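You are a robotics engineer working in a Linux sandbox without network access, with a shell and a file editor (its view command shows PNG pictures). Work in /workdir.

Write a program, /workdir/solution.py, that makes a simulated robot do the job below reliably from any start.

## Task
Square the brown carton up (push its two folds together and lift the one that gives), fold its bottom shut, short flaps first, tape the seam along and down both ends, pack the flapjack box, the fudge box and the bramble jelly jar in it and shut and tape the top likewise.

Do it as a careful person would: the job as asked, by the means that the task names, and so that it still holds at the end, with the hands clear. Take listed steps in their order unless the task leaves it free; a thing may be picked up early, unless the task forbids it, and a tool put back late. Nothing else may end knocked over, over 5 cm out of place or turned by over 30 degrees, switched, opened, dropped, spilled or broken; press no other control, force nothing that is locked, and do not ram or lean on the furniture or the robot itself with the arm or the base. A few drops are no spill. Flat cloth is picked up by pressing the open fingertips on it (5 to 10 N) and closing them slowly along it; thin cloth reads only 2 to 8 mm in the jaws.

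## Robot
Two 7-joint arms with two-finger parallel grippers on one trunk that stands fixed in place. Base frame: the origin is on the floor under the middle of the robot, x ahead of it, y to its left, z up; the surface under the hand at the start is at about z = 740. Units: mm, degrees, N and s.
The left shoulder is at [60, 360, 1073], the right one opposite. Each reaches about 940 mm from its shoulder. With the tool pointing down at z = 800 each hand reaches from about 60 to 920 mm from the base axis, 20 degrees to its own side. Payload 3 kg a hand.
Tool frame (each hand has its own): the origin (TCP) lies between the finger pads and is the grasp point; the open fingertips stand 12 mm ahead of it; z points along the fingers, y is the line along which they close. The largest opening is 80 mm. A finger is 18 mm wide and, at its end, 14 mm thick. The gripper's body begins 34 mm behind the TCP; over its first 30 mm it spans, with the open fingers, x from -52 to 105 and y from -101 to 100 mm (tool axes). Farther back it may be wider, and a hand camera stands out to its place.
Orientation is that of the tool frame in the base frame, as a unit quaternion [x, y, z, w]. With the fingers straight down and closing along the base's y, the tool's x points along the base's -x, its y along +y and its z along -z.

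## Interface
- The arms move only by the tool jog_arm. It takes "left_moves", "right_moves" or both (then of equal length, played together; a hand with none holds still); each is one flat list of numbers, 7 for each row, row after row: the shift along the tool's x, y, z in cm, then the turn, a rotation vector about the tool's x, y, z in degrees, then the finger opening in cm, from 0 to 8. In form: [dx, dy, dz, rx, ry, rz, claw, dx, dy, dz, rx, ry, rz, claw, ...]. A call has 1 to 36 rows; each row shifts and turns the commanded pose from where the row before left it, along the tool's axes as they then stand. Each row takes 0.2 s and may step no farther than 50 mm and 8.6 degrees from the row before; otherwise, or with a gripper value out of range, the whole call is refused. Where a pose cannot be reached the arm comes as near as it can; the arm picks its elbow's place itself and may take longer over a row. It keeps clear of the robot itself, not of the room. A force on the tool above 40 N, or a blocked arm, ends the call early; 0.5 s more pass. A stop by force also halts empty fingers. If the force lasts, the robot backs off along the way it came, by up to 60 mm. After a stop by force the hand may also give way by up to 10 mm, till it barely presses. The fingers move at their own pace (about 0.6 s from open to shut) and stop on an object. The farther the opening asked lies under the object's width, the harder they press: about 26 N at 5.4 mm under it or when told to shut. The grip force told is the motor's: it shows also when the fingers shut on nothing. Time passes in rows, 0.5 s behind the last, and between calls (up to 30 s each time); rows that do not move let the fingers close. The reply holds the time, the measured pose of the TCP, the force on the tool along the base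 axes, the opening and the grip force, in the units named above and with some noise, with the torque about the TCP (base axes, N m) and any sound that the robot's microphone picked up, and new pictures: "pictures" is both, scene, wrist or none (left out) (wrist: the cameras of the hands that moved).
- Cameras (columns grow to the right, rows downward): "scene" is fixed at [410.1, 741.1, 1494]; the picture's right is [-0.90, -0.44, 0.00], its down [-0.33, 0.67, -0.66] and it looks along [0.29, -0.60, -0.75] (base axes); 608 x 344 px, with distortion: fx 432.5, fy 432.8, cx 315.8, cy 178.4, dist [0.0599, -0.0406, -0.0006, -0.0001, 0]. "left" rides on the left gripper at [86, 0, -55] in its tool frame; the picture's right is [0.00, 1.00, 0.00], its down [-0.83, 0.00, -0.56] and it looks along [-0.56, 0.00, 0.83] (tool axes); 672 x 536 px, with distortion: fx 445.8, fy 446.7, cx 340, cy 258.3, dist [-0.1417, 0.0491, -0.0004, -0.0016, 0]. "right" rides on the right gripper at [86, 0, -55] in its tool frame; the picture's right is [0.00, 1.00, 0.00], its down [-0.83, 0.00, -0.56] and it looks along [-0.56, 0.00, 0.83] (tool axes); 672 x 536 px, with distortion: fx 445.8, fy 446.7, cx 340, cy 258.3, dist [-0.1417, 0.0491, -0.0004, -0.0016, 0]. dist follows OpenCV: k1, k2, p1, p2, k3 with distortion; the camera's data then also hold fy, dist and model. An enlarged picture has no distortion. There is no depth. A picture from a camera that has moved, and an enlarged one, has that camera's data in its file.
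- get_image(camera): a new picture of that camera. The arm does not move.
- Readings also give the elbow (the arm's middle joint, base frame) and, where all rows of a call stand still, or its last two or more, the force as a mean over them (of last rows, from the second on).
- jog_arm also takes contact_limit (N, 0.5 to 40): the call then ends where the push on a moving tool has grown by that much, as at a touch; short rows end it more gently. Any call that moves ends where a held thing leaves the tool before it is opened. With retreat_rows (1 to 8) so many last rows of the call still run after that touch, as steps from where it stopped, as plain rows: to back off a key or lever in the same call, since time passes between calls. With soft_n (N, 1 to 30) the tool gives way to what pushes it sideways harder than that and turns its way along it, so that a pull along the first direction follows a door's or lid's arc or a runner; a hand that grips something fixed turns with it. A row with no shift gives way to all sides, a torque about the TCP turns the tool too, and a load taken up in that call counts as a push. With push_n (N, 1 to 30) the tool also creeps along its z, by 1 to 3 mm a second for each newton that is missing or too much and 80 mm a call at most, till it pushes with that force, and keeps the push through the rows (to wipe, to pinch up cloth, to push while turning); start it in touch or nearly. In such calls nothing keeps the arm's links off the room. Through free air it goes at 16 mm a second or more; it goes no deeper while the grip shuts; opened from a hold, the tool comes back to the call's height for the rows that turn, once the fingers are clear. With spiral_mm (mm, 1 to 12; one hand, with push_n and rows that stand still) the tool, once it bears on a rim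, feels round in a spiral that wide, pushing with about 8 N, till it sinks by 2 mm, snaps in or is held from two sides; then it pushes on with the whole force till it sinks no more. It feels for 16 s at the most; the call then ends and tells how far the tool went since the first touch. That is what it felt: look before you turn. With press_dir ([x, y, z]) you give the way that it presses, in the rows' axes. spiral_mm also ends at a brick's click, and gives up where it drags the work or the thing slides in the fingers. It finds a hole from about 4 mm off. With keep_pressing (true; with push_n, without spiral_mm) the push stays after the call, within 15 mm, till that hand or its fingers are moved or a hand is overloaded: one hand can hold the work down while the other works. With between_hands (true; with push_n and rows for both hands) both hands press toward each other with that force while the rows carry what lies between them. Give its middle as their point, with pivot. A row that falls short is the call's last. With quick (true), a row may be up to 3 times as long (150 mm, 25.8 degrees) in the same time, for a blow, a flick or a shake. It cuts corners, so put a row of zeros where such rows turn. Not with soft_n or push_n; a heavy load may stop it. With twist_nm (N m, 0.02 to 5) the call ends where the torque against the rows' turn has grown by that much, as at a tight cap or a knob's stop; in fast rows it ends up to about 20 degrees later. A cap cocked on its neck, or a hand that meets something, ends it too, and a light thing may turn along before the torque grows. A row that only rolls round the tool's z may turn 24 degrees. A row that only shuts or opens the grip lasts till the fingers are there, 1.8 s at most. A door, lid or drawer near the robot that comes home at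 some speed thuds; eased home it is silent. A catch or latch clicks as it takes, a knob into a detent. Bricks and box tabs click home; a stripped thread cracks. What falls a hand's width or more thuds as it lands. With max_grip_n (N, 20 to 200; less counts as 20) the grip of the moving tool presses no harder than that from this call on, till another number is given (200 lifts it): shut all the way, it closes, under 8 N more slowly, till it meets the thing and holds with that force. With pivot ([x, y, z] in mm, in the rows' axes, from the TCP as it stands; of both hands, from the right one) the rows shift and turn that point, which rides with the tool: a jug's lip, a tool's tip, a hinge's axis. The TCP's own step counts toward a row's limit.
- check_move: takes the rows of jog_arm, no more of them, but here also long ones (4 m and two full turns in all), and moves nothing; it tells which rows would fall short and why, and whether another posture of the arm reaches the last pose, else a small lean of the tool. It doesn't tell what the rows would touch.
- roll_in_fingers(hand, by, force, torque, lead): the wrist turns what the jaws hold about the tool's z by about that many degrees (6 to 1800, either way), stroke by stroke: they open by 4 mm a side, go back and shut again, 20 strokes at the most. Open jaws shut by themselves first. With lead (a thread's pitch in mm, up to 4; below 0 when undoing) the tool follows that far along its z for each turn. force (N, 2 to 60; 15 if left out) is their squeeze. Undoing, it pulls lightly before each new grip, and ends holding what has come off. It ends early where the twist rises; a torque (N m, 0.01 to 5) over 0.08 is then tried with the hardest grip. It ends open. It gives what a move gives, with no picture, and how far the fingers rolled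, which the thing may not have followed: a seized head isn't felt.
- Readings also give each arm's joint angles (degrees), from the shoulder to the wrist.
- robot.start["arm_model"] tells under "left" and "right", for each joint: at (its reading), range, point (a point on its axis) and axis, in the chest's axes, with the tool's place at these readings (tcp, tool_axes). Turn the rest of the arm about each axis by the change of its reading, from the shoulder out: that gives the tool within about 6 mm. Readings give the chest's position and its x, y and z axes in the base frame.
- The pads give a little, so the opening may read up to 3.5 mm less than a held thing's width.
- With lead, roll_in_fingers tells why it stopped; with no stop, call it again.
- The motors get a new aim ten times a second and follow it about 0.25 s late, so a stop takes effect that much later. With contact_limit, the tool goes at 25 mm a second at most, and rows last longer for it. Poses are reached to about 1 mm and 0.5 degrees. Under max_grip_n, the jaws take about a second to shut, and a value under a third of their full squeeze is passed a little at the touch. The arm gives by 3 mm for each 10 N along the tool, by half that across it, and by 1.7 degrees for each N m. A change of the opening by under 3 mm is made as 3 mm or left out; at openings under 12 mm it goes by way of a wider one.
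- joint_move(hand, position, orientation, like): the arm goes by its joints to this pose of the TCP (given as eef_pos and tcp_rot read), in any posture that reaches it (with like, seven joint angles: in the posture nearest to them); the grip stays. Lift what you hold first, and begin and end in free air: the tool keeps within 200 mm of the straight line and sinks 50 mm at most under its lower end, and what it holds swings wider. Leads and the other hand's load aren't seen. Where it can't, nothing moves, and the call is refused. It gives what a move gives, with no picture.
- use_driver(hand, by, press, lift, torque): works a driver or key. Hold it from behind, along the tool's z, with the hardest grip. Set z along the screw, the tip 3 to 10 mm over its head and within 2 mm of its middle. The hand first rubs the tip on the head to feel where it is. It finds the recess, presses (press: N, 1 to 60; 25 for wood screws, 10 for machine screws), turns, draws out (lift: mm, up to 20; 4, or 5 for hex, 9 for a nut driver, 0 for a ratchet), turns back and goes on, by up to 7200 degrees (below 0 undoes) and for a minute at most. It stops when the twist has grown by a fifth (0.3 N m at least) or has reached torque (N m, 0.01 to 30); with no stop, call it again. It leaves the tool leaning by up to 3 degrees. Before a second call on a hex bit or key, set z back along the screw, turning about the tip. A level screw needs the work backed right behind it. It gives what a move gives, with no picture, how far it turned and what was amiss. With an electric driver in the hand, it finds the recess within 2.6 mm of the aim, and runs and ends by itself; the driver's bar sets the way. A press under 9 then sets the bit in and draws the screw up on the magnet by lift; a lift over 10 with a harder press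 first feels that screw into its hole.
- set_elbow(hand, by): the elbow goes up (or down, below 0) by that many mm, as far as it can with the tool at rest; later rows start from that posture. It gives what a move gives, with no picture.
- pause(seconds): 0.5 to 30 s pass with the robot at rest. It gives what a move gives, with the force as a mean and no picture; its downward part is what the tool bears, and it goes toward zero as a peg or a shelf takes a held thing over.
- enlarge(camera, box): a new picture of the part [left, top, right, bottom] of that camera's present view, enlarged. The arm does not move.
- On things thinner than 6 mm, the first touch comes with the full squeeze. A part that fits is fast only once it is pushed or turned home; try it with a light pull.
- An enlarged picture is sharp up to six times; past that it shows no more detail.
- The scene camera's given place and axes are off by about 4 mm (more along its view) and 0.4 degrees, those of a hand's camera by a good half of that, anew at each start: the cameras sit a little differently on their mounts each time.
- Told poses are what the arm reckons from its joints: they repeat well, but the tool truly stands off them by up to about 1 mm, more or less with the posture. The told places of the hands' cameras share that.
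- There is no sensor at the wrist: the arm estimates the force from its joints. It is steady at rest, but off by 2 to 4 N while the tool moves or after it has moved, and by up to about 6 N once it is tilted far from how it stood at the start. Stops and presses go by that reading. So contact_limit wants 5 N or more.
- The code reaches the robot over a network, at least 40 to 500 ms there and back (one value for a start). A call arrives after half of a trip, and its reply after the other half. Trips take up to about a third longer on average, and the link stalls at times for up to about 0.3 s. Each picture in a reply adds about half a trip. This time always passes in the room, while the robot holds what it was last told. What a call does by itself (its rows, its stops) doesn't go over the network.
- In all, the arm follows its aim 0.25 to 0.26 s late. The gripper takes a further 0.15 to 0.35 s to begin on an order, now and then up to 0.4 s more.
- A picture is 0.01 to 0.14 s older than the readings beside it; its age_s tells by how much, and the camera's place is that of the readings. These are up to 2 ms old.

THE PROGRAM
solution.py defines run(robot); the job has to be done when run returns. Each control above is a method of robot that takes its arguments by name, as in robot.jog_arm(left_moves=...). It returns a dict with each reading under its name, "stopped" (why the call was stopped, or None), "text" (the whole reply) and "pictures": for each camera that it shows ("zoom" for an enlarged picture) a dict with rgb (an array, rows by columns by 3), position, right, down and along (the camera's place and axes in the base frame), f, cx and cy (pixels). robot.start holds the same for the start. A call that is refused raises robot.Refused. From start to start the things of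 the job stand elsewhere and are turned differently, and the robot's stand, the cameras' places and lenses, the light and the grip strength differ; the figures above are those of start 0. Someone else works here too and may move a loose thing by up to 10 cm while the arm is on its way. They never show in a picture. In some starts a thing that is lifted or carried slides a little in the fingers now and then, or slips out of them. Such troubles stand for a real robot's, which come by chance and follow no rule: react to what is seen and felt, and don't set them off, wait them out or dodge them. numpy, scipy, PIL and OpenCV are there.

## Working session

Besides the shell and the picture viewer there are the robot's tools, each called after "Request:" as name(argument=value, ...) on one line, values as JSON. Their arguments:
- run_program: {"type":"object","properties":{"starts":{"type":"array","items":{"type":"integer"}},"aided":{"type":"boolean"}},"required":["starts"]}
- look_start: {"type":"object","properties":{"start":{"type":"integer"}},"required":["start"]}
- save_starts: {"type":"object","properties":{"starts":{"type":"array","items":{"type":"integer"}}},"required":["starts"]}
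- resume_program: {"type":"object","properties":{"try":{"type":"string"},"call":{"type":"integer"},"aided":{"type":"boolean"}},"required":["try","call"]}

Start 0 reads:
time: 0.0
left_eef_pos: [422.5, 346.3, 1044.3]
left_tcp_rot: [0.001, 1.0, 0.0, -0.001]
left_contact_force: [0.0, 0.0, 0.0]
left_wrist_torque: [0.0, 0.0, 0.0]
left_gripper_width: 80.0
left_grasp_force: 0.1
left_joint angles: [2.2, -31.4, -0.1, 153.5, 0.0, 58.0, 2.1]
left_elbow: [-33.9, 364.2, 1386.2]
right_eef_pos: [484.0, 12.0, 1053.1]
right_tcp_rot: [-0.001, 1.0, -0.001, 0.0]
right_contact_force: [0.0, 0.0, 0.0]
right_wrist_torque: [0.0, 0.0, 0.0]
right_gripper_width: 80.0
right_grasp_force: 0.1
right_joint angles: [36.4, 3.9, 4.9, 116.4, -0.5, 59.8, 41.5]
right_elbow: [139.1, -292.9, 1382.9]
chest position: [-0.0, -0.1, 1072.9]
chest axes: [[1.0, -0.0004, 0.0], [0.0004, 1.0, 0.0], [0.0, 0.0, 1.0]]
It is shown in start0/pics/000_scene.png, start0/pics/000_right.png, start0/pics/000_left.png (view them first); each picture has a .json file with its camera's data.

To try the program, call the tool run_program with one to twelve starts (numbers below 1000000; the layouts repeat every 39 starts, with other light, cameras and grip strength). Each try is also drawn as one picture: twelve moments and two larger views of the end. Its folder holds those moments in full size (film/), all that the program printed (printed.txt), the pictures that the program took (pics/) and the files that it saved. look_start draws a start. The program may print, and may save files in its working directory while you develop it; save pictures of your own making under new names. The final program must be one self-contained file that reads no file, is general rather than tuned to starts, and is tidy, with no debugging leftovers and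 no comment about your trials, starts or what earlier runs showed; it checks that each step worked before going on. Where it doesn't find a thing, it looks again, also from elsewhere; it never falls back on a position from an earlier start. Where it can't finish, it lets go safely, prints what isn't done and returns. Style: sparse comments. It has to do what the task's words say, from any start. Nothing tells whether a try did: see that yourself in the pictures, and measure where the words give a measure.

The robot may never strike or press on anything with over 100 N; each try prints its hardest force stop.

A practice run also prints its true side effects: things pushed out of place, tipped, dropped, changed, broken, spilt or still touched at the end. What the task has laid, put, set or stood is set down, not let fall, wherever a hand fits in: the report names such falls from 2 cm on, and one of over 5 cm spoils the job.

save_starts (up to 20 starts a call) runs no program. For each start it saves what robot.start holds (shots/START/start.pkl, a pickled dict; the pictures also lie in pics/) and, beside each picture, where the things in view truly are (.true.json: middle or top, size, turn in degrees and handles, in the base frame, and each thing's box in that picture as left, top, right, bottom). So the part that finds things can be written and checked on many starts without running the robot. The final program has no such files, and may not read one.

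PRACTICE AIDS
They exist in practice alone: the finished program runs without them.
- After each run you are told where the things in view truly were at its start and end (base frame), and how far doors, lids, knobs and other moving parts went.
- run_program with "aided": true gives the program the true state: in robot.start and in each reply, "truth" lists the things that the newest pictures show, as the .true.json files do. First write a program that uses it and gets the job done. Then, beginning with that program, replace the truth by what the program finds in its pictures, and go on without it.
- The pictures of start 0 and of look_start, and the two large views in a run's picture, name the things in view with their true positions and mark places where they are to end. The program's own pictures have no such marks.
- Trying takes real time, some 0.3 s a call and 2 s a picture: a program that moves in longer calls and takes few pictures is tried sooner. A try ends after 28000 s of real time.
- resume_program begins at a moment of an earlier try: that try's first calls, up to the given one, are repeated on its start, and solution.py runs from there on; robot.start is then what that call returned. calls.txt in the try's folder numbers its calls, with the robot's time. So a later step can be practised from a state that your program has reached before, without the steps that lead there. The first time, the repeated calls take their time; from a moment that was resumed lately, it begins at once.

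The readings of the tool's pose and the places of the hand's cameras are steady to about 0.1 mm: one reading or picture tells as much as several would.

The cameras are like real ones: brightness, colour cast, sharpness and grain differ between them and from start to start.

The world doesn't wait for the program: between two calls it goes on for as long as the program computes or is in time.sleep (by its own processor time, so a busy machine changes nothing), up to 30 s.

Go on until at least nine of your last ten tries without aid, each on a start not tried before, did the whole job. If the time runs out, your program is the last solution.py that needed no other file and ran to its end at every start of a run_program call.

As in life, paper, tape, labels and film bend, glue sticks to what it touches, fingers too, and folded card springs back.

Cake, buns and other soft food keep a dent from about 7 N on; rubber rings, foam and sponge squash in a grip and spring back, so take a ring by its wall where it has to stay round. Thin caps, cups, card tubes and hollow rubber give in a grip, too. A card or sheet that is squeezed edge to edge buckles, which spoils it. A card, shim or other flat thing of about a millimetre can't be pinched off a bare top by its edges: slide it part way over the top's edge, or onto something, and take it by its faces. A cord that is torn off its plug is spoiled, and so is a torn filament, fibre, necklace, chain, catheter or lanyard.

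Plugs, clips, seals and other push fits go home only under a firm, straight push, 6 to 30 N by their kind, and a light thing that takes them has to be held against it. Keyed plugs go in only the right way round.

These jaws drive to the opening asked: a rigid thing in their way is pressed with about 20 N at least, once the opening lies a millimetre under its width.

```bash
cd /workdir; ls -laR . | head -50; cat start0/pics/*.json; nproc; free -g; python3 --version
```

```text
.:
total 16
drwxr-xr-x  4 agent agent 4096 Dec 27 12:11 .
drwxr-xr-x 22 root  root  4096 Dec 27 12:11 ..
drwxr-xr-x  2 agent agent 4096 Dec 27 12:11 pics
drwxr-xr-x  3 agent agent 4096 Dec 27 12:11 start0

./pics:
total 8
drwxr-xr-x 2 agent agent 4096 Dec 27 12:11 .
drwxr-xr-x 4 agent agent 4096 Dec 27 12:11 ..

./start0:
total 12
drwxr-xr-x 3 agent agent 4096 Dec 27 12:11 .
drwxr-xr-x 4 agent agent 4096 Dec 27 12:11 ..
drwxr-xr-x 2 agent agent 4096 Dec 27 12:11 pics

./start0/pics:
total 1328
drwxr-xr-x 2 agent agent   4096 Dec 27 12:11 .
drwxr-xr-x 3 agent agent   4096 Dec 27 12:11 ..
-rw-r--r-- 1 agent agent    275 Jan  1  1970 000_left.json
-rw-r--r-- 1 agent agent 543258 Jan  1  1970 000_left.png
-rw-r--r-- 1 agent agent    272 Jan  1  1970 000_right.json
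-rw-r--r-- 1 agent agent 439375 Jan  1  1970 000_right.png
-rw-r--r-- 1 agent agent    277 Jan  1  1970 000_scene.json
-rw-r--r-- 1 agent agent 348288 Jan  1  1970 000_scene.png
{"position": [336.9, 346.1, 1099.5], "right": [0.0015, 1.0, -0.0002], "down": [0.8276, -0.0011, 0.5613], "along": [0.5613, -0.0009, -0.8276], "f": 445.8, "cx": 340.0, "cy": 258.3, "fy": 446.7, "dist": [-0.1417, 0.0491, -0.0004, -0.0016, 0], "model": "radial", "age_s": 0.041}{"position": [398.9, 11.6, 1106.7], "right": [-0.002, 1.0, -0.0022], "down": [0.8274, 0.003, 0.5618], "along": [0.5618, -0.0007, -0.8274], "f": 445.8, "cx": 340.0, "cy": 258.3, "fy": 446.7, "dist": [-0.1417, 0.0491, -0.0004, -0.0016, 0], "model": "radial", "age_s": 0.049}{"position": [410.1, 741.1, 1494.0], "right": [-0.8993, -0.4373, 0.0], "down": [-0.3272, 0.6729, -0.6635], "along": [0.2901, -0.5967, -0.7482], "f": 432.5, "cx": 315.8, "cy": 178.4, "fy": 432.8, "dist": [0.0599, -0.0406, -0.0006, -0.0001, 0], "model": "radial", "age_s": 0.051}2
               total        used        free      shared  buff/cache   available
Mem:               3           0           3           0           0           3
Swap:              0           0           0
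Python 3.13.15
```

View /workdir/start0/pics/000_scene.png

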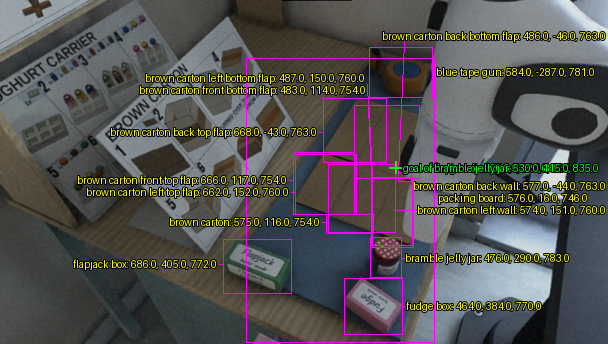

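View /workdir/start0/pics/000_right.png

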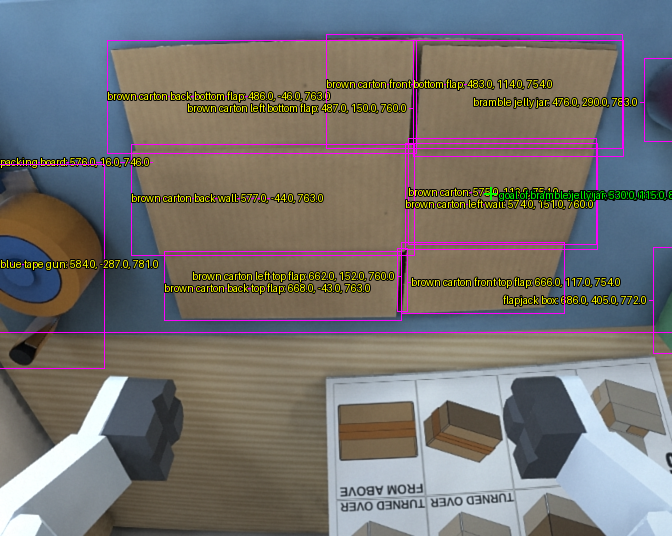

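View /workdir/start0/pics/000_left.png

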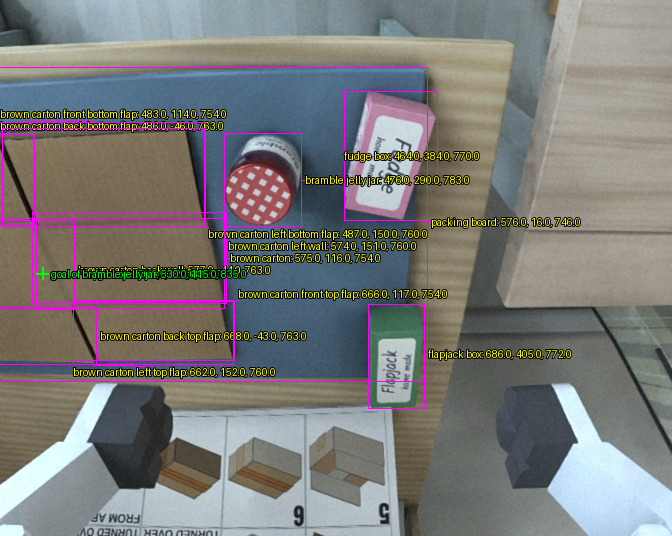

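Request:
save_starts(starts=[0,1,2,3,4,5,6,7,8,9,10,11,12,13,14,15,16,17,18,19])

```text
shots/0: start.pkl, pics/000_scene.true.json, pics/000_right.true.json, pics/000_left.true.json
shots/1: start.pkl, pics/000_scene.true.json, pics/000_right.true.json, pics/000_left.true.json
shots/2: start.pkl, pics/000_scene.true.json, pics/000_right.true.json, pics/000_left.true.json
shots/3: start.pkl, pics/000_scene.true.json, pics/000_right.true.json, pics/000_left.true.json
shots/4: start.pkl, pics/000_scene.true.json, pics/000_right.true.json, pics/000_left.true.json
shots/5: start.pkl, pics/000_scene.true.json, pics/000_right.true.json, pics/000_left.true.json
shots/6: start.pkl, pics/000_scene.true.json, pics/000_right.true.json, pics/000_left.true.json
shots/7: start.pkl, pics/000_scene.true.json, pics/000_right.true.json, pics/000_left.true.json
shots/8: start.pkl, pics/000_scene.true.json, pics/000_right.true.json, pics/000_left.true.json
shots/9: start.pkl, pics/000_scene.true.json, pics/000_right.true.json, pics/000_left.true.json
shots/10: start.pkl, pics/000_scene.true.json, pics/000_right.true.json, pics/000_left.true.json
shots/11: start.pkl, pics/000_scene.true.json, pics/000_right.true.json, pics/000_left.true.json
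shots/12: start.pkl, pics/000_scene.true.json, pics/000_right.true.json, pics/000_left.true.json
shots/13: start.pkl, pics/000_scene.true.json, pics/000_right.true.json, pics/000_left.true.json
shots/14: start.pkl, pics/000_scene.true.json, pics/000_right.true.json, pics/000_left.true.json
shots/15: start.pkl, pics/000_scene.true.json, pics/000_right.true.json, pics/000_left.true.json
shots/16: start.pkl, pics/000_scene.true.json, pics/000_right.true.json, pics/000_left.true.json
shots/17: start.pkl, pics/000_scene.true.json, pics/000_right.true.json, pics/000_left.true.json
shots/18: start.pkl, pics/000_scene.true.json, pics/000_right.true.json, pics/000_left.true.json
shots/19: start.pkl, pics/000_scene.true.json, pics/000_right.true.json, pics/000_left.true.json
```

Request:
look_start(start=1)

```text
time: 0.0
left_eef_pos: [459.0, 464.9, 1071.1]
left_tcp_rot: [0.0, 1.0, 0.0, 0.0]
left_contact_force: [0.0, 0.0, 0.0]
left_wrist_torque: [0.0, 0.0, 0.0]
left_gripper_width: 80.2
left_grasp_force: 0.1
left_joint angles: [-14.5, -23.5, -0.3, 143.0, -0.1, 60.5, -14.7]
left_elbow: [11.0, 348.2, 1395.9]
right_eef_pos: [482.7, -46.5, 1019.0]
right_tcp_rot: [0.0, 1.0, 0.0, 0.0]
right_contact_force: [0.0, 0.0, 0.0]
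right_wrist_torque: [0.0, 0.0, 0.0]
right_gripper_width: 80.2
right_grasp_force: 0.1
right_joint angles: [32.0, -0.2, 4.6, 126.9, 0.0, 53.3, 36.5]
right_elbow: [125.0, -311.0, 1389.0]
chest position: [-0.1, -0.1, 1073.0]
chest axes: [[1.0, -0.0004, 0.0], [0.0004, 1.0, 0.0], [0.0, 0.0, 1.0]]
pictures: runs/002_start1/pics/000_scene.png, runs/002_start1/pics/000_right.png, runs/002_start1/pics/000_left.png
```

Request:
save_starts(starts=[20,21,22,23,24,25,26,27,28,29,30,31,32,33,34,35,36,37,38])

```text
shots/20: start.pkl, pics/000_scene.true.json, pics/000_right.true.json, pics/000_left.true.json
shots/21: start.pkl, pics/000_scene.true.json, pics/000_right.true.json, pics/000_left.true.json
shots/22: start.pkl, pics/000_scene.true.json, pics/000_right.true.json, pics/000_left.true.json
shots/23: start.pkl, pics/000_scene.true.json, pics/000_right.true.json, pics/000_left.true.json
shots/24: start.pkl, pics/000_scene.true.json, pics/000_right.true.json, pics/000_left.true.json
shots/25: start.pkl, pics/000_scene.true.json, pics/000_right.true.json, pics/000_left.true.json
shots/26: start.pkl, pics/000_scene.true.json, pics/000_right.true.json, pics/000_left.true.json
shots/27: start.pkl, pics/000_scene.true.json, pics/000_right.true.json, pics/000_left.true.json
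shots/28: start.pkl, pics/000_scene.true.json, pics/000_right.true.json, pics/000_left.true.json
shots/29: start.pkl, pics/000_scene.true.json, pics/000_right.true.json, pics/000_left.true.json
shots/30: start.pkl, pics/000_scene.true.json, pics/000_right.true.json, pics/000_left.true.json
shots/31: start.pkl, pics/000_scene.true.json, pics/000_right.true.json, pics/000_left.true.json
shots/32: start.pkl, pics/000_scene.true.json, pics/000_right.true.json, pics/000_left.true.json
shots/33: start.pkl, pics/000_scene.true.json, pics/000_right.true.json, pics/000_left.true.json
shots/34: start.pkl, pics/000_scene.true.json, pics/000_right.true.json, pics/000_left.true.json
shots/35: start.pkl, pics/000_scene.true.json, pics/000_right.true.json, pics/000_left.true.json
shots/36: start.pkl, pics/000_scene.true.json, pics/000_right.true.json, pics/000_left.true.json
shots/37: start.pkl, pics/000_scene.true.json, pics/000_right.true.json, pics/000_left.true.json
shots/38: start.pkl, pics/000_scene.true.json, pics/000_right.true.json, pics/000_left.true.json
```

```bash
cd /workdir; cat shots/0/pics/000_scene.true.json; echo; python3 -c "
import pickle
d=pickle.load(open('shots/0/start.pkl','rb'))
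for k,v in d.items():
    if k=='pictures':
        for c,p in v.items(): print(c,{a:(b if a!='rgb' else b.shape) for a,b in p.items()})
    else: print(k,repr(v))
"
```

```text
{"time_s": 0.0, "things": [{"name": "brown carton", "centre": [575.0, 116.0, 754.0], "size": [230.0, 101.0, 4.0], "yaw": -89.0, "tilt": 0, "foot_top_z": [752.0, 755.0], "box": [326, 214, 373, 233]}, {"name": "flapjack box", "centre": [686.0, 405.0, 772.0], "size": [115.0, 50.0, 40.0], "yaw": -178.0, "tilt": 0, "foot_top_z": [752.0, 792.0], "box": [223, 239, 291, 293]}, {"name": "brown carton inside", "top": [530.0, 115.0, 835.0], "size": [218.0, 148.0], "yaw": -89.0}, {"name": "fudge box", "centre": [464.0, 384.0, 770.0], "size": [85.0, 48.0, 36.0], "yaw": -12.0, "tilt": 0, "foot_top_z": [752.0, 788.0], "box": [344, 278, 402, 334]}, {"name": "bramble jelly jar", "centre": [476.0, 290.0, 783.0], "size": [52.0, 52.0, 63.0], "yaw": -123.0, "tilt": 0, "foot_top_z": [752.0, 815.0], "box": [370, 237, 401, 277]}, {"name": "brown carton back bottom flap", "centre": [486.0, -46.0, 763.0], "handles": [[454.0, -83.0, 763.0]], "moves": "turns", "axis": [0.01, -1.0, 0.0], "pivot": [526.0, -45.0, 763.0], "now": 0.0, "shut_open": [90.0, 0.0], "box": [398, 172, 411, 181]}, {"name": "brown carton back wall", "centre": [577.0, -44.0, 763.0], "moves": "turns", "axis": [-1.0, -0.01, 0.0], "pivot": [578.0, -159.0, 761.0], "now": 178.0, "shut_open": [90.0, 0.0], "box": [354, 105, 419, 178]}, {"name": "brown carton front bottom flap", "centre": [483.0, 114.0, 754.0], "handles": [[451.0, 151.0, 754.0]], "moves": "turns", "axis": [-0.01, 1.0, 0.0], "pivot": [524.0, 115.0, 754.0], "now": 0.0, "shut_open": [90.0, 0.0], "box": [372, 177, 413, 247]}, {"name": "packing board", "centre": [576.0, 16.0, 746.0], "size": [800.0,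 340.0, 12.0], "yaw": -89.0, "tilt": 0, "foot_top_z": [740.0, 752.0], "box": [246, 58, 434, 342]}, {"name": "brown carton left bottom flap", "centre": [487.0, 150.0, 760.0], "handles": [[455.0, 123.0, 761.0]], "moves": "turns", "axis": [0.01, -1.0, 0.03], "pivot": [527.0, 150.0, 760.0], "now": 0.0, "shut_open": [90.0, 0.0], "box": [371, 177, 412, 245]}, {"name": "brown carton left wall", "centre": [574.0, 151.0, 760.0], "moves": "turns", "axis": [-1.0, -0.01, 0.0], "pivot": [575.0, 71.0, 761.0], "now": 2.0, "shut_open": [90.0, 0.0], "box": [328, 164, 395, 232]}, {"name": "brown carton back top flap", "centre": [668.0, -43.0, 763.0], "handles": [[700.0, -43.0, 763.0]], "moves": "turns", "axis": [-0.01, 1.0, 0.0], "pivot": [628.0, -44.0, 763.0], "now": 0.0, "shut_open": [90.0, 0.0], "box": [323, 98, 386, 162]}, {"name": "brown carton front top flap", "centre": [666.0, 117.0, 754.0], "handles": [[698.0, 117.0, 754.0]], "moves": "turns", "axis": [0.01, -1.0, 0.0], "pivot": [625.0, 116.0, 754.0], "now": 0.0, "shut_open": [90.0, 0.0], "box": [293, 152, 354, 214]}, {"name": "brown carton left top flap", "centre": [662.0, 152.0, 760.0], "handles": [[694.0, 152.0, 760.0]], "moves": "turns", "axis": [-0.01, 1.0, -0.03], "pivot": [621.0, 151.0, 760.0], "now": 0.0, "shut_open": [90.0, 0.0], "box": [295, 154, 356, 214]}, {"name": "blue tape gun", "centre": [584.0, -287.0, 781.0], "size": [307.0, 125.0, 58.0], "yaw": 6.0, "tilt": 0, "foot_top_z": [752.0, 810.0], "handles": [[493.0, -314.0, 781.0]], "box": [369, 47, 432, 97]}]}
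stopped None
text 'time: 0.0\nleft_eef_pos: [422.5, 346.3, 1044.3]\nleft_tcp_rot: [0.001, 1.0, 0.0, -0.001]\nleft_contact_force: [0.0, 0.0, 0.0]\nleft_wrist_torque: [0.0, 0.0, 0.0]\nleft_gripper_width: 80.0\nleft_grasp_force: 0.1\nleft_joint angles: [2.2, -31.4, -0.1, 153.5, 0.0, 58.0, 2.1]\nleft_elbow: [-33.9, 364.2, 1386.2]\nright_eef_pos: [484.0, 12.0, 1053.1]\nright_tcp_rot: [-0.001, 1.0, -0.001, 0.0]\nright_contact_force: [0.0, 0.0, 0.0]\nright_wrist_torque: [0.0, 0.0, 0.0]\nright_gripper_width: 80.0\nright_grasp_force: 0.1\nright_joint angles: [36.4, 3.9, 4.9, 116.4, -0.5, 59.8, 41.5]\nright_elbow: [139.1, -292.9, 1382.9]\nchest position: [-0.0, -0.1, 1072.9]\nchest axes: [[1.0, -0.0004, 0.0], [0.0004, 1.0, 0.0], [0.0, 0.0, 1.0]]'
time 0.0
left_eef_pos [422.5, 346.3, 1044.3]
left_tcp_rot [0.001, 1.0, 0.0, -0.001]
left_contact_force [0.0, 0.0, 0.0]
left_wrist_torque [0.0, 0.0, 0.0]
left_gripper_width 80.0
left_grasp_force 0.1
left_joint angles [2.2, -31.4, -0.1, 153.5, 0.0, 58.0, 2.1]
left_elbow [-33.9, 364.2, 1386.2]
right_eef_pos [484.0, 12.0, 1053.1]
right_tcp_rot [-0.001, 1.0, -0.001, 0.0]
right_contact_force [0.0, 0.0, 0.0]
right_wrist_torque [0.0, 0.0, 0.0]
right_gripper_width 80.0
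right_grasp_force 0.1
right_joint angles [36.4, 3.9, 4.9, 116.4, -0.5, 59.8, 41.5]
right_elbow [139.1, -292.9, 1382.9]
chest position [-0.0, -0.1, 1072.9]
chest axes [[1.0, -0.0004, 0.0], [0.0004, 1.0, 0.0], [0.0, 0.0, 1.0]]
scene {'position': array([ 410.1,  741.1, 1494. ]), 'right': array([-0.8993, -0.4373,  0.    ]), 'down': array([-0.3272,  0.6729, -0.6635]), 'along': array([ 0.2901, -0.5967, -0.7482]), 'f': 432.5, 'cx': 315.8, 'cy': 178.4, 'fy': 432.8, 'dist': array([ 0.0599, -0.0406, -0.0006, -0.0001,  0.    ]), 'model': 'radial', 'age_s': 0.051, 'rgb': (344, 608, 3)}
right {'position': array([ 398.9,   11.6, 1106.7]), 'right': array([-0.002 ,  1.    , -0.0022]), 'down': array([0.8274, 0.003 , 0.5618]), 'along': array([ 5.618e-01, -7.000e-04, -8.274e-01]), 'f': 445.8, 'cx': 340.0, 'cy': 258.3, 'fy': 446.7, 'dist': array([-0.1417,  0.0491, -0.0004, -0.0016,  0.    ]), 'model': 'radial', 'age_s': 0.049, 'rgb': (536, 672, 3)}
left {'position': array([ 336.9,  346.1, 1099.5]), 'right': array([ 1.5e-03,  1.0e+00, -2.0e-04]), 'down': array([ 0.8276, -0.0011,  0.5613]), 'along': array([ 0.5613, -0.0009, -0.8276]), 'f': 445.8, 'cx': 340.0, 'cy': 258.3, 'fy': 446.7, 'dist': array([-0.1417,  0.0491, -0.0004, -0.0016,  0.    ]), 'model': 'radial', 'age_s': 0.041, 'rgb': (536, 672, 3)}
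arm_model {'left': {'at': [2.22, -31.4, -0.09, 153.49, -0.02, 57.98, 2.06], 'range': [[-164.0, 164.0], [-99.0, 99.0], [-164.0, 164.0], [6.0, 174.0], [-164.0, 164.0], [-33.0, 179.0], [-209.0, 119.0]], 'point': [[60.0, 360.0, 0.0], [60.0, 360.0, 0.0], [-104.5, 366.4, 269.7], [-34.1, 363.8, 312.7], [334.8, 349.9, 178.6], [334.8, 349.9, 178.6], [422.6, 346.5, 71.5]], 'axis': [[0.0, 0.0, -1.0], [0.0387, 0.9993, 0.0], [0.5206, -0.0201, -0.8536], [0.0373, 0.9993, -0.0008], [-0.8466, 0.032, 0.5312], [0.0375, 0.9993, -0.0005], [0.0012, 0.0005, 1.0]], 'slides': [False, False, False, False, False, False, False], 'tcp': [422.5, 346.5, -28.5], 'tool_axes': [[-1.0, 0.0016, 0.0012], [0.0016, 1.0, -0.0005], [-0.0012, -0.0005, -1.0]]}, 'right': {'at': [36.45, 3.88, 4.94, 116.45, -0.48, 59.82, 41.5], 'range': [[-164.0, 164.0], [-99.0, 99.0], [-164.0, 164.0], [6.0, 174.0], [-164.0, 164.0], [-33.0, 179.0], [-209.0, 119.0]], 'point': [[60.0, -360.0, 0.0], [60.0, -360.0, 0.0], [77.2, -347.3, 315.3], [139.0, -292.9, 309.7], [418.5, -45.7, 187.1], [418.5, -45.7, 187.1], [484.2, 12.5, 79.9]], 'axis': [[0.0, 0.0, 1.0], [-0.5941, 0.8044, 0.0], [0.0545, 0.0402, 0.9977], [-0.661, 0.7503, 0.0058], [0.6458, 0.5729, -0.5047], [-0.6642, 0.7475, -0.0014], [-0.0008, -0.0025, -1.0]], 'slides': [False, False, False, False, False, False, False], 'tcp': [484.1, 12.3, -20.1], 'tool_axes': [[-1.0, -0.002, 0.0008], [-0.002, 1.0, -0.0025], [-0.0008, -0.0025, -1.0]]}}
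```

```bash
cd /workdir; mkdir -p dev tmp; cat > dev/montage.py <<'E'
import sys
from PIL import Image
def montage(files,out,cols=3,scale=1.0):
    ims=[Image.open(f).convert('RGB') if isinstance(f,str) else f for f in files]
    w=max(i.width for i in ims);h=max(i.height for i in ims)
    w=int(w*scale);h=int(h*scale)
    rows=(len(ims)+cols-1)//cols
    M=Image.new('RGB',(w*cols,h*rows))
    for k,i in enumerate(ims):
        i=i.resize((int(i.width*scale),int(i.height*scale)),Image.LANCZOS)
        M.paste(i,((k%cols)*w,(k//cols)*h))
    M.save(out)
if __name__=='__main__':
    montage(sys.argv[4:],sys.argv[1],int(sys.argv[2]),float(sys.argv[3]))
E
python3 dev/montage.py tmp/m.png 3 1.0 $(for i in 0 1 2 3 4 5 6 7 8 9 10 11; do echo shots/$i/pics/000_scene.png; done)
python3 - <<'E'
import json,pickle
for s in range(39):
    T={}
    for c in ['scene','left','right']:
        for t in json.load(open(f'shots/{s}/pics/000_{c}.true.json'))['things']: T[t['name']]=t
    def f(n):
        t=T.get(n)
        if not t: return None
        return ([int(v) for v in t.get('centre',t.get('top'))],[int(v) for v in t['size']],int(t['yaw']))
    g=[n for n in T if 'tape' in n]
    print(s,'C',f('brown carton'),f('brown carton inside')[1],'B',f('packing board'),'G',g[0][:-9] if g else None,f(g[0]) if g else None)
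    print('    ',[(n[:4],f(n)) for n in T if 'carton' not in n and 'tape' not in n and 'board' not in n])
E
```

```text
0 C ([575, 116, 754], [230, 101, 4], -89) [218, 148] B ([576, 16, 746], [800, 340, 12], -89) G blue ([584, -287, 781], [307, 125, 58], 6)
     [('flap', ([686, 405, 772], [115, 50, 40], -178)), ('fudg', ([464, 384, 770], [85, 48, 36], -12)), ('bram', ([476, 290, 783], [52, 52, 63], -123))]
1 C ([620, 108, 754], [230, 101, 4], -90) [218, 148] B ([621, 8, 746], [800, 340, 12], -90) G blue ([627, -295, 781], [307, 125, 58], 5)
     [('flap', ([620, 368, 772], [115, 50, 40], 131)), ('fudg', ([513, 354, 770], [85, 48, 36], -106)), ('bram', ([755, 349, 783], [52, 52, 63], -71)), ('frui', ([350, 789, 817], [290, 286, 95], 180))]
2 C ([697, 123, 754], [230, 101, 4], -83) [218, 148] B None G None None
     [('flap', ([833, 420, 772], [115, 50, 40], -93)), ('fudg', ([624, 433, 770], [85, 48, 36], 120)), ('bram', ([811, 318, 783], [52, 52, 63], 178))]
3 C ([735, 156, 754], [230, 101, 4], -90) [218, 148] B None G None None
     [('flap', ([732, 376, 772], [115, 50, 40], -95)), ('fudg', ([614, 323, 770], [85, 48, 36], 89)), ('bram', ([819, 418, 783], [52, 52, 63], -154)), ('oran', ([430, 728, 832], [74, 76, 72], -86)), ('mand', ([489, 779, 878], [62, 62, 47], 160)), ('appl', ([498, 754, 827], [75, 75, 66], -160)), ('frui', ([450, 789, 817], [290, 286, 95], -180)), ('lemo', ([449, 786, 807], [84, 58, 57], 53))]
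4 C ([623, 123, 754], [230, 101, 4], -90) [218, 148] B ([623, 23, 746], [800, 340, 12], -90) G None None
     [('flap', ([581, 412, 772], [115, 50, 40], 8)), ('fudg', ([694, 354, 770], [85, 48, 36], 87)), ('bram', ([764, 394, 783], [52, 52, 63], -103)), ('mand', ([389, 778, 878], [62, 62, 47], 160)), ('appl', ([398, 754, 827], [75, 75, 66], -160)), ('oran', ([331, 728, 832], [74, 76, 72], -86))]
5 C ([627, 121, 754], [230, 101, 4], -91) [218, 148] B ([625, 21, 746], [800, 340, 12], -91) G None None
     [('flap', ([698, 438, 767], [115, 50, 40], -1)), ('fudg', ([506, 412, 770], [85, 48, 36], -166)), ('bram', ([658, 291, 783], [52, 52, 63], 119))]
6 C ([636, 168, 754], [230, 101, 4], -99) [218, 148] B ([632, 17, 746], [800, 340, 12], -91) G blue ([631, -285, 781], [307, 125, 58], 4)
     [('flap', ([664, 380, 772], [115, 50, 40], 147)), ('fudg', ([522, 378, 770], [85, 48, 36], -21)), ('bram', ([775, 389, 783], [52, 52, 63], 27))]
7 C ([528, 66, 754], [230, 101, 4], -85) [218, 148] B ([570, -7, 746], [800, 340, 12], -90) G blue ([574, -310, 781], [307, 125, 58], 5)
     [('flap', ([540, 322, 772], [115, 50, 40], -89)), ('fudg', ([432, 341, 770], [85, 48, 36], 152)), ('bram', ([653, 454, 765], [52, 52, 63], 2))]
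8 C ([722, 178, 754], [230, 101, 4], -89) [218, 148] B ([723, 78, 746], [800, 340, 12], -89) G blue ([729, -225, 781], [307, 125, 58], 6)
     [('flap', ([724, 437, 772], [115, 50, 40], 2)), ('fudg', ([601, 402, 770], [85, 48, 36], -137)), ('bram', ([811, 344, 783], [52, 52, 63], -159))]
9 C ([682, 126, 754], [230, 101, 4], -90) [218, 148] B ([682, 26, 746], [800, 340, 12], -90) G blue ([685, -277, 781], [307, 125, 58], 5)
     [('flap', ([705, 433, 771], [115, 50, 40], 158)), ('fudg', ([578, 432, 769], [85, 48, 36], -69)), ('bram', ([727, 306, 783], [52, 52, 63], 35)), ('appl', ([448, 754, 827], [75, 75, 66], -160)), ('frui', ([400, 789, 817], [290, 286, 95], 180))]
10 C ([722, 146, 754], [230, 101, 4], -90) [218, 148] B ([722, 46, 746], [800, 340, 12], -90) G blue ([724, -257, 781], [307, 125, 58], 5)
     [('flap', ([712, 400, 772], [115, 50, 40], 106)), ('fudg', ([589, 321, 770], [85, 48, 36], 131)), ('bram', ([813, 306, 783], [52, 52, 63], 58))]
11 C ([622, 102, 754], [230, 101, 4], -90) [218, 148] B ([622, 2, 746], [800, 340, 12], -90) G blue ([626, -301, 781], [307, 125, 58], 5)
     [('flap', ([533, 375, 772], [115, 50, 40], 178)), ('fudg', ([526, 273, 770], [85, 48, 36], 31)), ('bram', ([686, 319, 783], [52, 52, 63], -177)), ('frui', ([350, 789, 817], [290, 286, 95], 180))]
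12 C ([595, 105, 754], [230, 101, 4], -87) [218, 148] B ([577, 44, 746], [800, 340, 12], -90) G blue ([580, -259, 781], [307, 125, 58], 5)
     [('flap', ([697, 323, 772], [115, 50, 40], -5)), ('fudg', ([443, 435, 770], [85, 48, 36], 167)), ('bram', ([721, 424, 783], [52, 52, 63], -78))]
13 C ([679, 151, 754], [230, 101, 4], -90) [218, 148] B ([679, 51, 746], [800, 340, 12], -90) G blue ([685, -252, 781], [307, 125, 58], 5)
     [('flap', ([609, 433, 772], [115, 50, 40], 30)), ('fudg', ([561, 316, 770], [85, 48, 36], -77)), ('bram', ([809, 404, 783], [52, 52, 63], 106))]
14 C ([589, -364, 754], [230, 101, 4], -135) [218, 148] B ([518, -435, 746], [800, 340, 12], -135) G blue ([305, -651, 781], [307, 125, 58], -40)
     [('flap', ([785, -196, 772], [115, 50, 40], 51)), ('fudg', ([628, -119, 770], [85, 48, 36], 63)), ('bram', ([850, -305, 783], [52, 52, 63], 168))]
15 C ([630, 139, 754], [230, 101, 4], -90) [218, 148] B ([629, 39, 746], [800, 340, 12], -90) G blue ([631, -264, 781], [307, 125, 58], 5)
     [('flap', ([610, 390, 772], [115, 50, 40], -113)), ('fudg', ([500, 306, 770], [85, 48, 36], 67)), ('bram', ([720, 428, 783], [52, 52, 63], 38)), ('oran', ([331, 728, 832], [74, 76, 72], -86))]
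16 C ([730, 102, 754], [230, 101, 4], -90) [218, 148] B ([731, 2, 746], [800, 340, 12], -90) G blue ([736, -301, 781], [307, 125, 58], 5)
     [('flap', ([738, 379, 772], [115, 50, 40], -61)), ('fudg', ([615, 343, 770], [85, 48, 36], -107)), ('bram', ([797, 262, 783], [52, 52, 63], -31))]
17 C ([731, 119, 754], [230, 101, 4], -90) [218, 148] B ([730, 19, 746], [800, 340, 12], -90) G blue ([733, -284, 781], [307, 125, 58], 5)
     [('flap', ([721, 362, 772], [115, 50, 40], -158)), ('fudg', ([604, 302, 770], [85, 48, 36], 121)), ('bram', ([839, 353, 783], [52, 52, 63], 59))]
18 C ([630, 114, 754], [230, 101, 4], -90) [218, 148] B ([630, 14, 746], [800, 340, 12], -90) G None None
     [('flap', ([616, 299, 772], [115, 50, 40], -62)), ('fudg', ([520, 430, 767], [85, 48, 36], 146)), ('bram', ([654, 473, 766], [52, 52, 63], 3)), ('mand', ([389, 779, 878], [62, 62, 47], 160)), ('appl', ([324, 774, 891], [75, 75, 65], -2)), ('oran', ([330, 728, 832], [74, 76, 72], -86))]
19 C ([635, 145, 754], [230, 101, 4], -90) [218, 148] B ([635, 45, 746], [800, 340, 12], -90) G blue ([640, -258, 781], [307, 125, 58], 5)
     [('flap', ([640, 361, 772], [115, 50, 40], -110)), ('fudg', ([528, 418, 770], [85, 48, 36], 76)), ('bram', ([742, 414, 783], [52, 52, 63], -78))]
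20 C ([729, 121, 754], [230, 101, 4], -89) [218, 148] B ([731, 21, 746], [800, 340, 12], -89) G blue ([740, -282, 781], [307, 125, 58], 6)
     [('flap', ([713, 407, 772], [115, 50, 40], 146)), ('fudg', ([597, 362, 770], [85, 48, 36], -63)), ('bram', ([801, 291, 783], [52, 52, 63], -88))]
21 C ([618, -349, 754], [230, 101, 4], -135) [218, 148] B ([547, -419, 746], [800, 340, 12], -135) G blue ([334, -635, 781], [307, 125, 58], -40)
     [('flap', ([808, -90, 767], [115, 50, 40], 134)), ('fudg', ([670, -126, 770], [85, 48, 36], -71)), ('bram', ([782, -305, 783], [52, 52, 63], 130))]
22 C ([597, -361, 754], [230, 101, 4], -135) [218, 148] B ([526, -431, 746], [800, 340, 12], -135) G blue ([315, -648, 781], [307, 125, 58], -40)
     [('flap', ([755, -193, 772], [115, 50, 40], -68)), ('fudg', ([641, -122, 770], [85, 48, 36], 155)), ('bram', ([813, -337, 783], [52, 52, 63], -159))]
23 C ([607, -358, 754], [230, 101, 4], -135) [218, 148] B ([536, -429, 746], [800, 340, 12], -135) G blue ([324, -645, 781], [307, 125, 58], -40)
     [('flap', ([759, -199, 772], [115, 50, 40], -140)), ('fudg', ([648, -107, 770], [85, 48, 36], -80)), ('bram', ([817, -248, 783], [52, 52, 63], 115))]
24 C ([665, 96, 754], [230, 101, 4], -100) [218, 148] B ([638, 2, 746], [800, 340, 12], -90) G blue ([640, -301, 781], [307, 125, 58], 5)
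     [('flap', ([747, 287, 772], [115, 50, 40], -7)), ('fudg', ([534, 344, 770], [85, 48, 36], -84)), ('bram', ([743, 384, 783], [52, 52, 63], -20))]
25 C ([570, 103, 754], [230, 101, 4], -90) [218, 148] B ([570, 3, 746], [800, 340, 12], -90) G blue ([573, -300, 781], [307, 125, 58], 5)
     [('flap', ([595, 379, 772], [115, 50, 40], 173)), ('fudg', ([473, 352, 770], [85, 48, 36], 26)), ('bram', ([672, 262, 783], [52, 52, 63], 1))]
26 C ([631, 98, 754], [230, 101, 4], -89) [218, 148] B ([632, -2, 746], [800, 340, 12], -89) G blue ([640, -305, 781], [307, 125, 58], 6)
     [('flap', ([665, 385, 772], [115, 50, 40], -178)), ('fudg', ([501, 384, 770], [85, 48, 36], 49)), ('bram', ([638, 303, 783], [52, 52, 63], 115))]
27 C ([729, 113, 754], [230, 101, 4], -89) [218, 148] B ([730, 13, 746], [800, 340, 12], -89) G blue ([739, -290, 781], [307, 125, 58], 6)
     [('flap', ([738, 403, 772], [115, 50, 40], -118)), ('fudg', ([643, 374, 770], [85, 48, 36], 86)), ('bram', ([847, 402, 783], [52, 52, 63], -48))]
28 C ([571, 149, 754], [230, 101, 4], -90) [218, 148] B ([572, 49, 746], [800, 340, 12], -90) G blue ([577, -254, 781], [307, 125, 58], 5)
     [('flap', ([565, 413, 772], [115, 50, 40], 34)), ('fudg', ([431, 345, 770], [85, 48, 36], -49)), ('bram', ([579, 304, 783], [52, 52, 63], 102)), ('oran', ([280, 728, 832], [74, 76, 72], -86))]
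29 C ([636, 125, 754], [230, 101, 4], -91) [218, 148] B ([634, 25, 746], [800, 340, 12], -91) G blue ([634, -278, 781], [307, 125, 58], 4)
     [('flap', ([700, 439, 769], [115, 50, 40], -21)), ('fudg', ([533, 438, 767], [85, 48, 36], -20)), ('bram', ([644, 285, 783], [52, 52, 63], -57)), ('oran', ([331, 728, 832], [74, 76, 72], -86)), ('mand', ([389, 778, 878], [62, 62, 47], 160)), ('appl', ([324, 774, 891], [75, 75, 65], -2))]
30 C ([632, 126, 754], [230, 101, 4], -90) [218, 148] B ([632, 26, 746], [800, 340, 12], -90) G blue ([636, -277, 781], [307, 125, 58], 5)
     [('flap', ([642, 387, 772], [115, 50, 40], 146)), ('fudg', ([484, 296, 770], [85, 48, 36], 45)), ('bram', ([773, 326, 783], [52, 52, 63], 125)), ('appl', ([398, 754, 827], [75, 75, 66], -160))]
31 C ([606, -358, 754], [230, 101, 4], -135) [218, 148] B ([535, -428, 746], [800, 340, 12], -135) G blue ([323, -644, 781], [307, 125, 58], -40)
     [('flap', ([818, -169, 772], [115, 50, 40], 65)), ('fudg', ([717, -127, 770], [85, 48, 36], 25)), ('bram', ([867, -288, 783], [52, 52, 63], -94))]
32 C ([724, 116, 754], [230, 101, 4], -90) [218, 148] B ([723, 16, 746], [800, 340, 12], -90) G blue ([726, -287, 781], [307, 125, 58], 5)
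     [('flap', ([719, 336, 772], [115, 50, 40], -95)), ('fudg', ([623, 357, 770], [85, 48, 36], -40)), ('bram', ([821, 273, 783], [52, 52, 63], 100)), ('mand', ([489, 779, 878], [62, 62, 47], 160)), ('appl', ([424, 774, 891], [75, 75, 65], -2))]
33 C ([633, 121, 754], [230, 101, 4], -91) [218, 148] B ([632, 21, 746], [800, 340, 12], -91) G None None
     [('flap', ([693, 438, 769], [115, 50, 40], -163)), ('fudg', ([481, 343, 770], [85, 48, 36], -5)), ('bram', ([673, 281, 783], [52, 52, 63], 140))]
34 C ([616, 109, 754], [230, 101, 4], -80) [218, 148] B ([629, 34, 746], [800, 340, 12], -89) G blue ([640, -268, 781], [307, 125, 58], 6)
     [('flap', ([634, 362, 772], [115, 50, 40], -82)), ('fudg', ([716, 450, 767], [85, 48, 36], 112)), ('bram', ([743, 327, 783], [52, 52, 63], 89)), ('appl', ([398, 754, 827], [75, 75, 66], -160))]
35 C ([674, 160, 754], [230, 101, 4], -89) [218, 148] B ([676, 60, 746], [800, 340, 12], -89) G blue ([684, -243, 781], [307, 125, 58], 6)
     [('flap', ([683, 363, 772], [115, 50, 40], -72)), ('fudg', ([521, 446, 770], [85, 48, 36], 71)), ('bram', ([798, 320, 783], [52, 52, 63], 112)), ('oran', ([380, 728, 832], [74, 76, 72], -86)), ('appl', ([448, 754, 827], [75, 75, 66], -160)), ('frui', ([400, 789, 817], [290, 286, 95], -180))]
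36 C ([624, 103, 754], [230, 101, 4], -89) [218, 148] B ([626, 3, 746], [800, 340, 12], -89) G blue ([635, -300, 781], [307, 125, 58], 6)
     [('flap', ([615, 323, 772], [115, 50, 40], -94)), ('fudg', ([527, 297, 770], [85, 48, 36], 5)), ('bram', ([691, 385, 783], [52, 52, 63], -76))]
37 C ([676, 86, 754], [230, 101, 4], -90) [218, 148] B ([676, -14, 746], [800, 340, 12], -90) G blue ([681, -317, 781], [307, 125, 58], 5)
     [('flap', ([749, 364, 772], [115, 50, 40], -79)), ('fudg', ([549, 373, 770], [85, 48, 36], -118)), ('bram', ([815, 241, 783], [52, 52, 63], -46))]
38 C ([611, -340, 754], [230, 101, 4], -135) [218, 148] B ([540, -410, 746], [800, 340, 12], -135) G None None
     [('flap', ([840, -182, 772], [115, 50, 40], -73)), ('fudg', ([650, -142, 770], [85, 48, 36], 151)), ('bram', ([789, -316, 783], [52, 52, 63], 132)), ('oran', ([819, 281, 832], [74, 76, 72], -131)), ('appl', ([885, 252, 827], [75, 75, 66], 155)), ('mand', ([896, 275, 878], [62, 62, 47], 115))]
```

View /workdir/tmp/m.png

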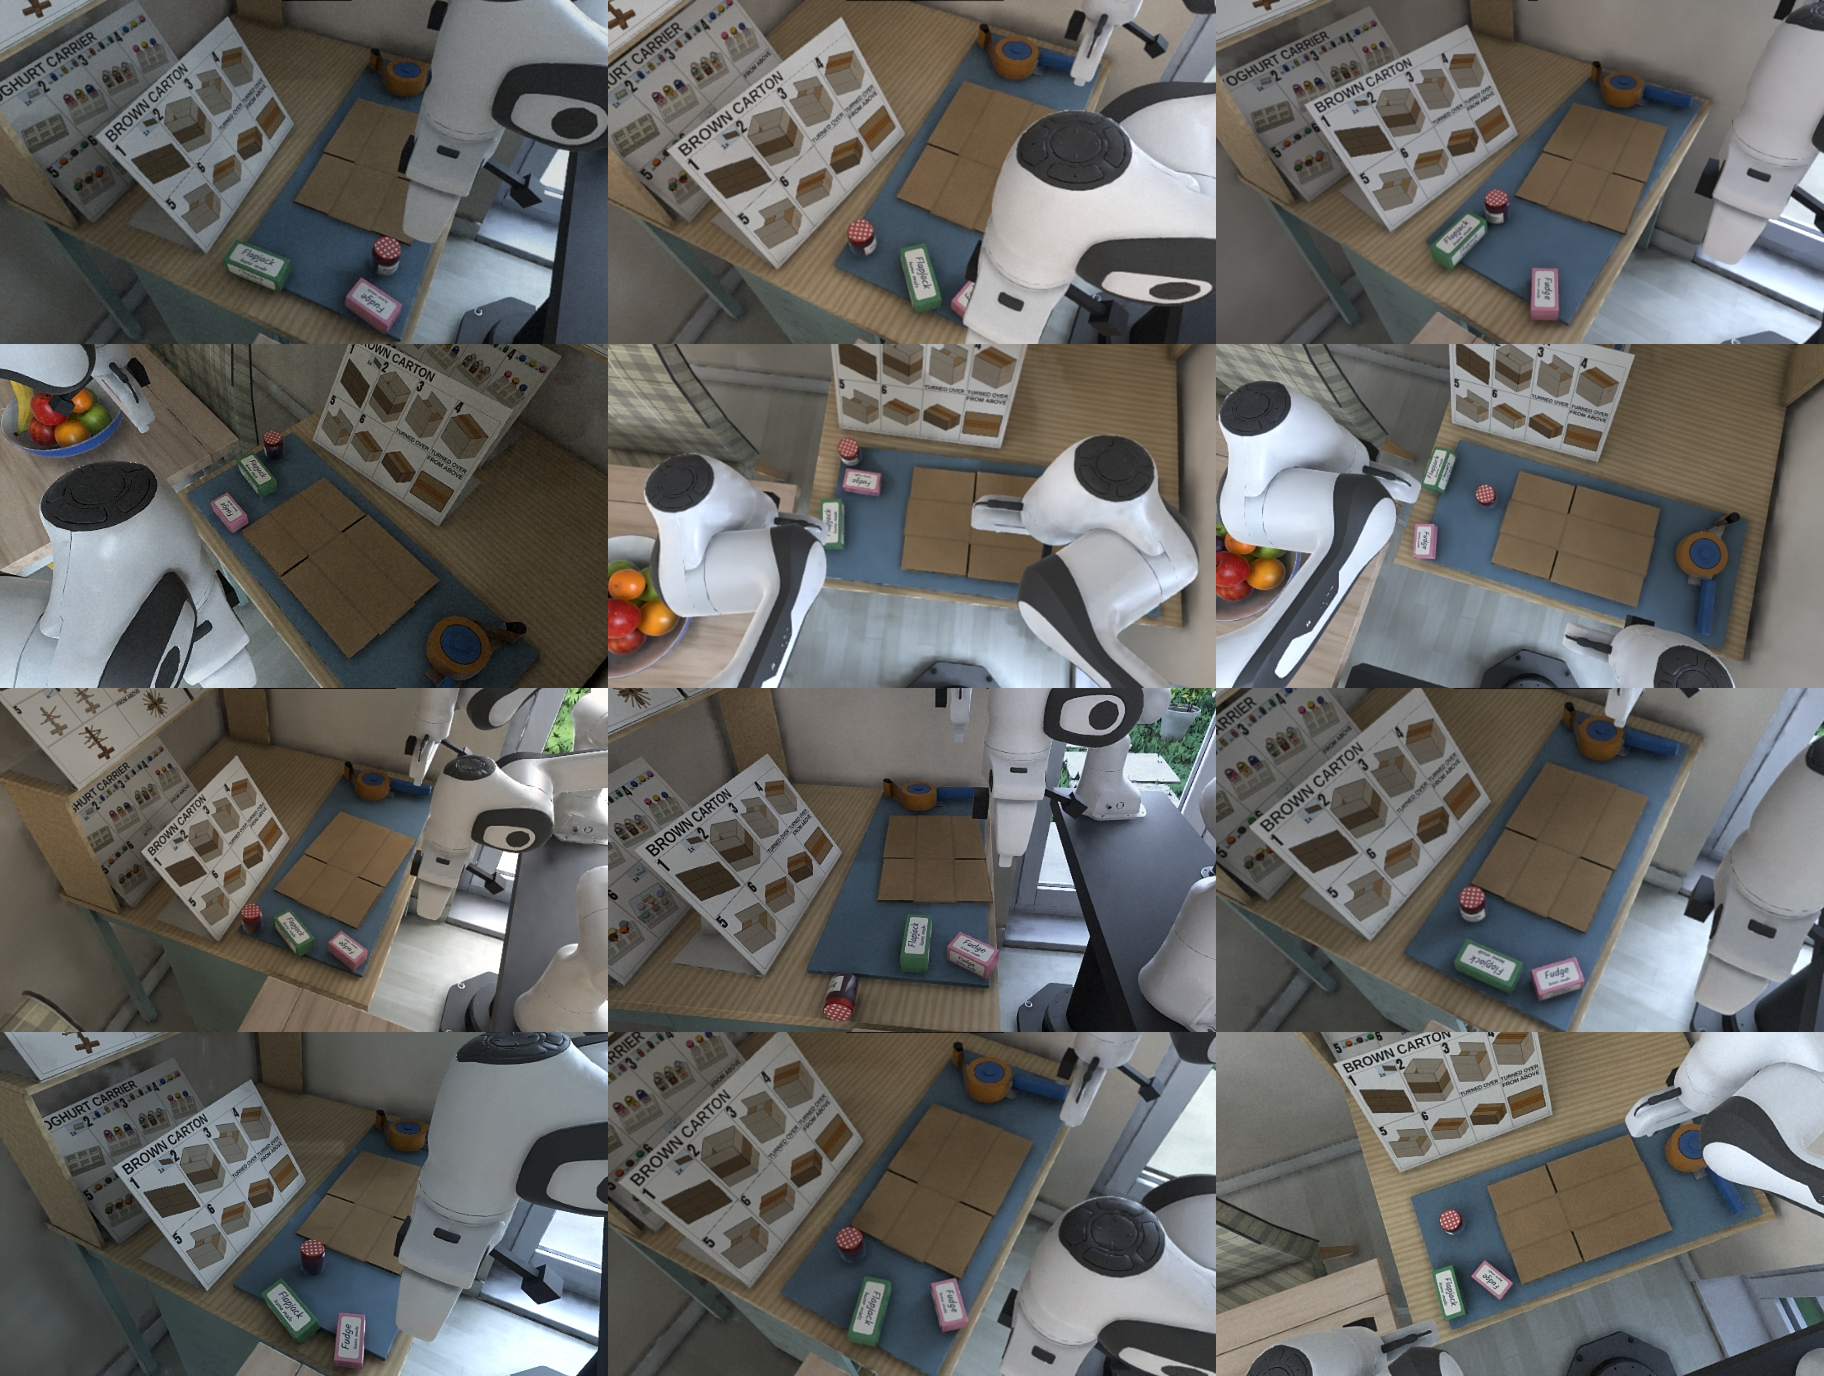

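```bash
cd /workdir; cat > dev/lib0.py <<'E'
import numpy as np, cv2
from scipy.spatial.transform import Rotation as Rot
np.set_printoptions(precision=1, suppress=True, linewidth=200)

def unit(v):
    v=np.asarray(v,float); return v/np.linalg.norm(v)
def frame(z,x=None,y=None):
    z=unit(z)
    if x is not None:
        x=np.asarray(x,float); x=unit(x-z*(x@z)); y=np.cross(z,x)
    else:
        y=np.asarray(y,float); y=unit(y-z*(y@z)); x=np.cross(y,z)
    return np.column_stack([x,y,z])
def rot(axis,deg): return Rot.from_rotvec(unit(axis)*np.radians(deg)).as_matrix()
CAMP=np.array([86,0,-55.]); CAMA=np.array([-0.561,0,0.828])
class B:
    def __init__(s,robot):
        s.r=robot; s.last=robot.start
        s.cmd={h:s.meas(h) for h in ('left','right')}
        s.grip={h:s.last[h+'_gripper_width'] for h in ('left','right')}
    def meas(s,h):
        return np.array(s.last[h+'_eef_pos'],float),Rot.from_quat(s.last[h+'_tcp_rot']).as_matrix()
    def go(s,h,p,R,g=None,step=45,astep=8,**kw):
        p0,R0=s.cmd[h]; p=np.asarray(p,float)
        if g is None: g=s.grip[h]
        rv=Rot.from_matrix(R0.T@R).as_rotvec()
        n=int(max(1,np.ceil(np.linalg.norm(p-p0)/step),np.ceil(np.degrees(np.linalg.norm(rv))/astep)))
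        rows=[]
        for i in range(n):
            Ri=R0@Rot.from_rotvec(rv*i/n).as_matrix()
            rows.append(list(Ri.T@(p-p0)/n/10)+list(np.degrees(rv)/n)+[min(8,g/10)])
        for i in range(0,n,36):
            s.last=s.r.jog_arm(**{h+'_moves':[float(v) for r in rows[i:i+36] for v in r]},**kw)
        s.cmd[h]=(p,R); s.grip[h]=g
        m=s.meas(h)
        print(h,'err',m[0]-p,np.degrees(Rot.from_matrix(R.T@m[1]).as_rotvec()),s.last['stopped'],s.last[h+'_joint angles'])
        return s.last
    def look(s,h,target,along,dist,xhint):
        Rc=frame(along,x=xhint); Rt=frame(CAMA,x=[1,0,0])
        R=Rc@Rt.T
        p=np.asarray(target,float)-unit(along)*dist-R@CAMP
        return s.go(h,p,R)
E
cat > dev/e1.py <<'E'
def run(robot):
    import os,sys
    print(os.getcwd(), os.path.exists('/workdir/dev/lib0.py'), sys.version)
    print([a for a in dir(robot) if not a.startswith('_')])
    b=B(robot)
    b.look('right',[930,200,860],[0.75,0.0,-0.66],430,[-1,0,0])
    robot.get_image(camera='right')
    r=robot.enlarge(camera='right',box=[100,100,350,400])
    r=robot.enlarge(camera='right',box=[330,100,580,400])
    b.look('right',[584,-287,781],[0.0,0.0,-1],330,[-1,0,0])
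    r=robot.get_image(camera='right')
    print(r['text'])
    b.look('right',[684,-287,781],[0.0,0.0,-1],220,[-1,0,0])
    robot.get_image(camera='right')
    b.look('right',[640,-287,781],[0.5,-0.5,-0.7],260,[-1,0,0])
    robot.get_image(camera='right')
E
cat dev/lib0.py dev/e1.py > solution.py
```

```text
(no output)
```

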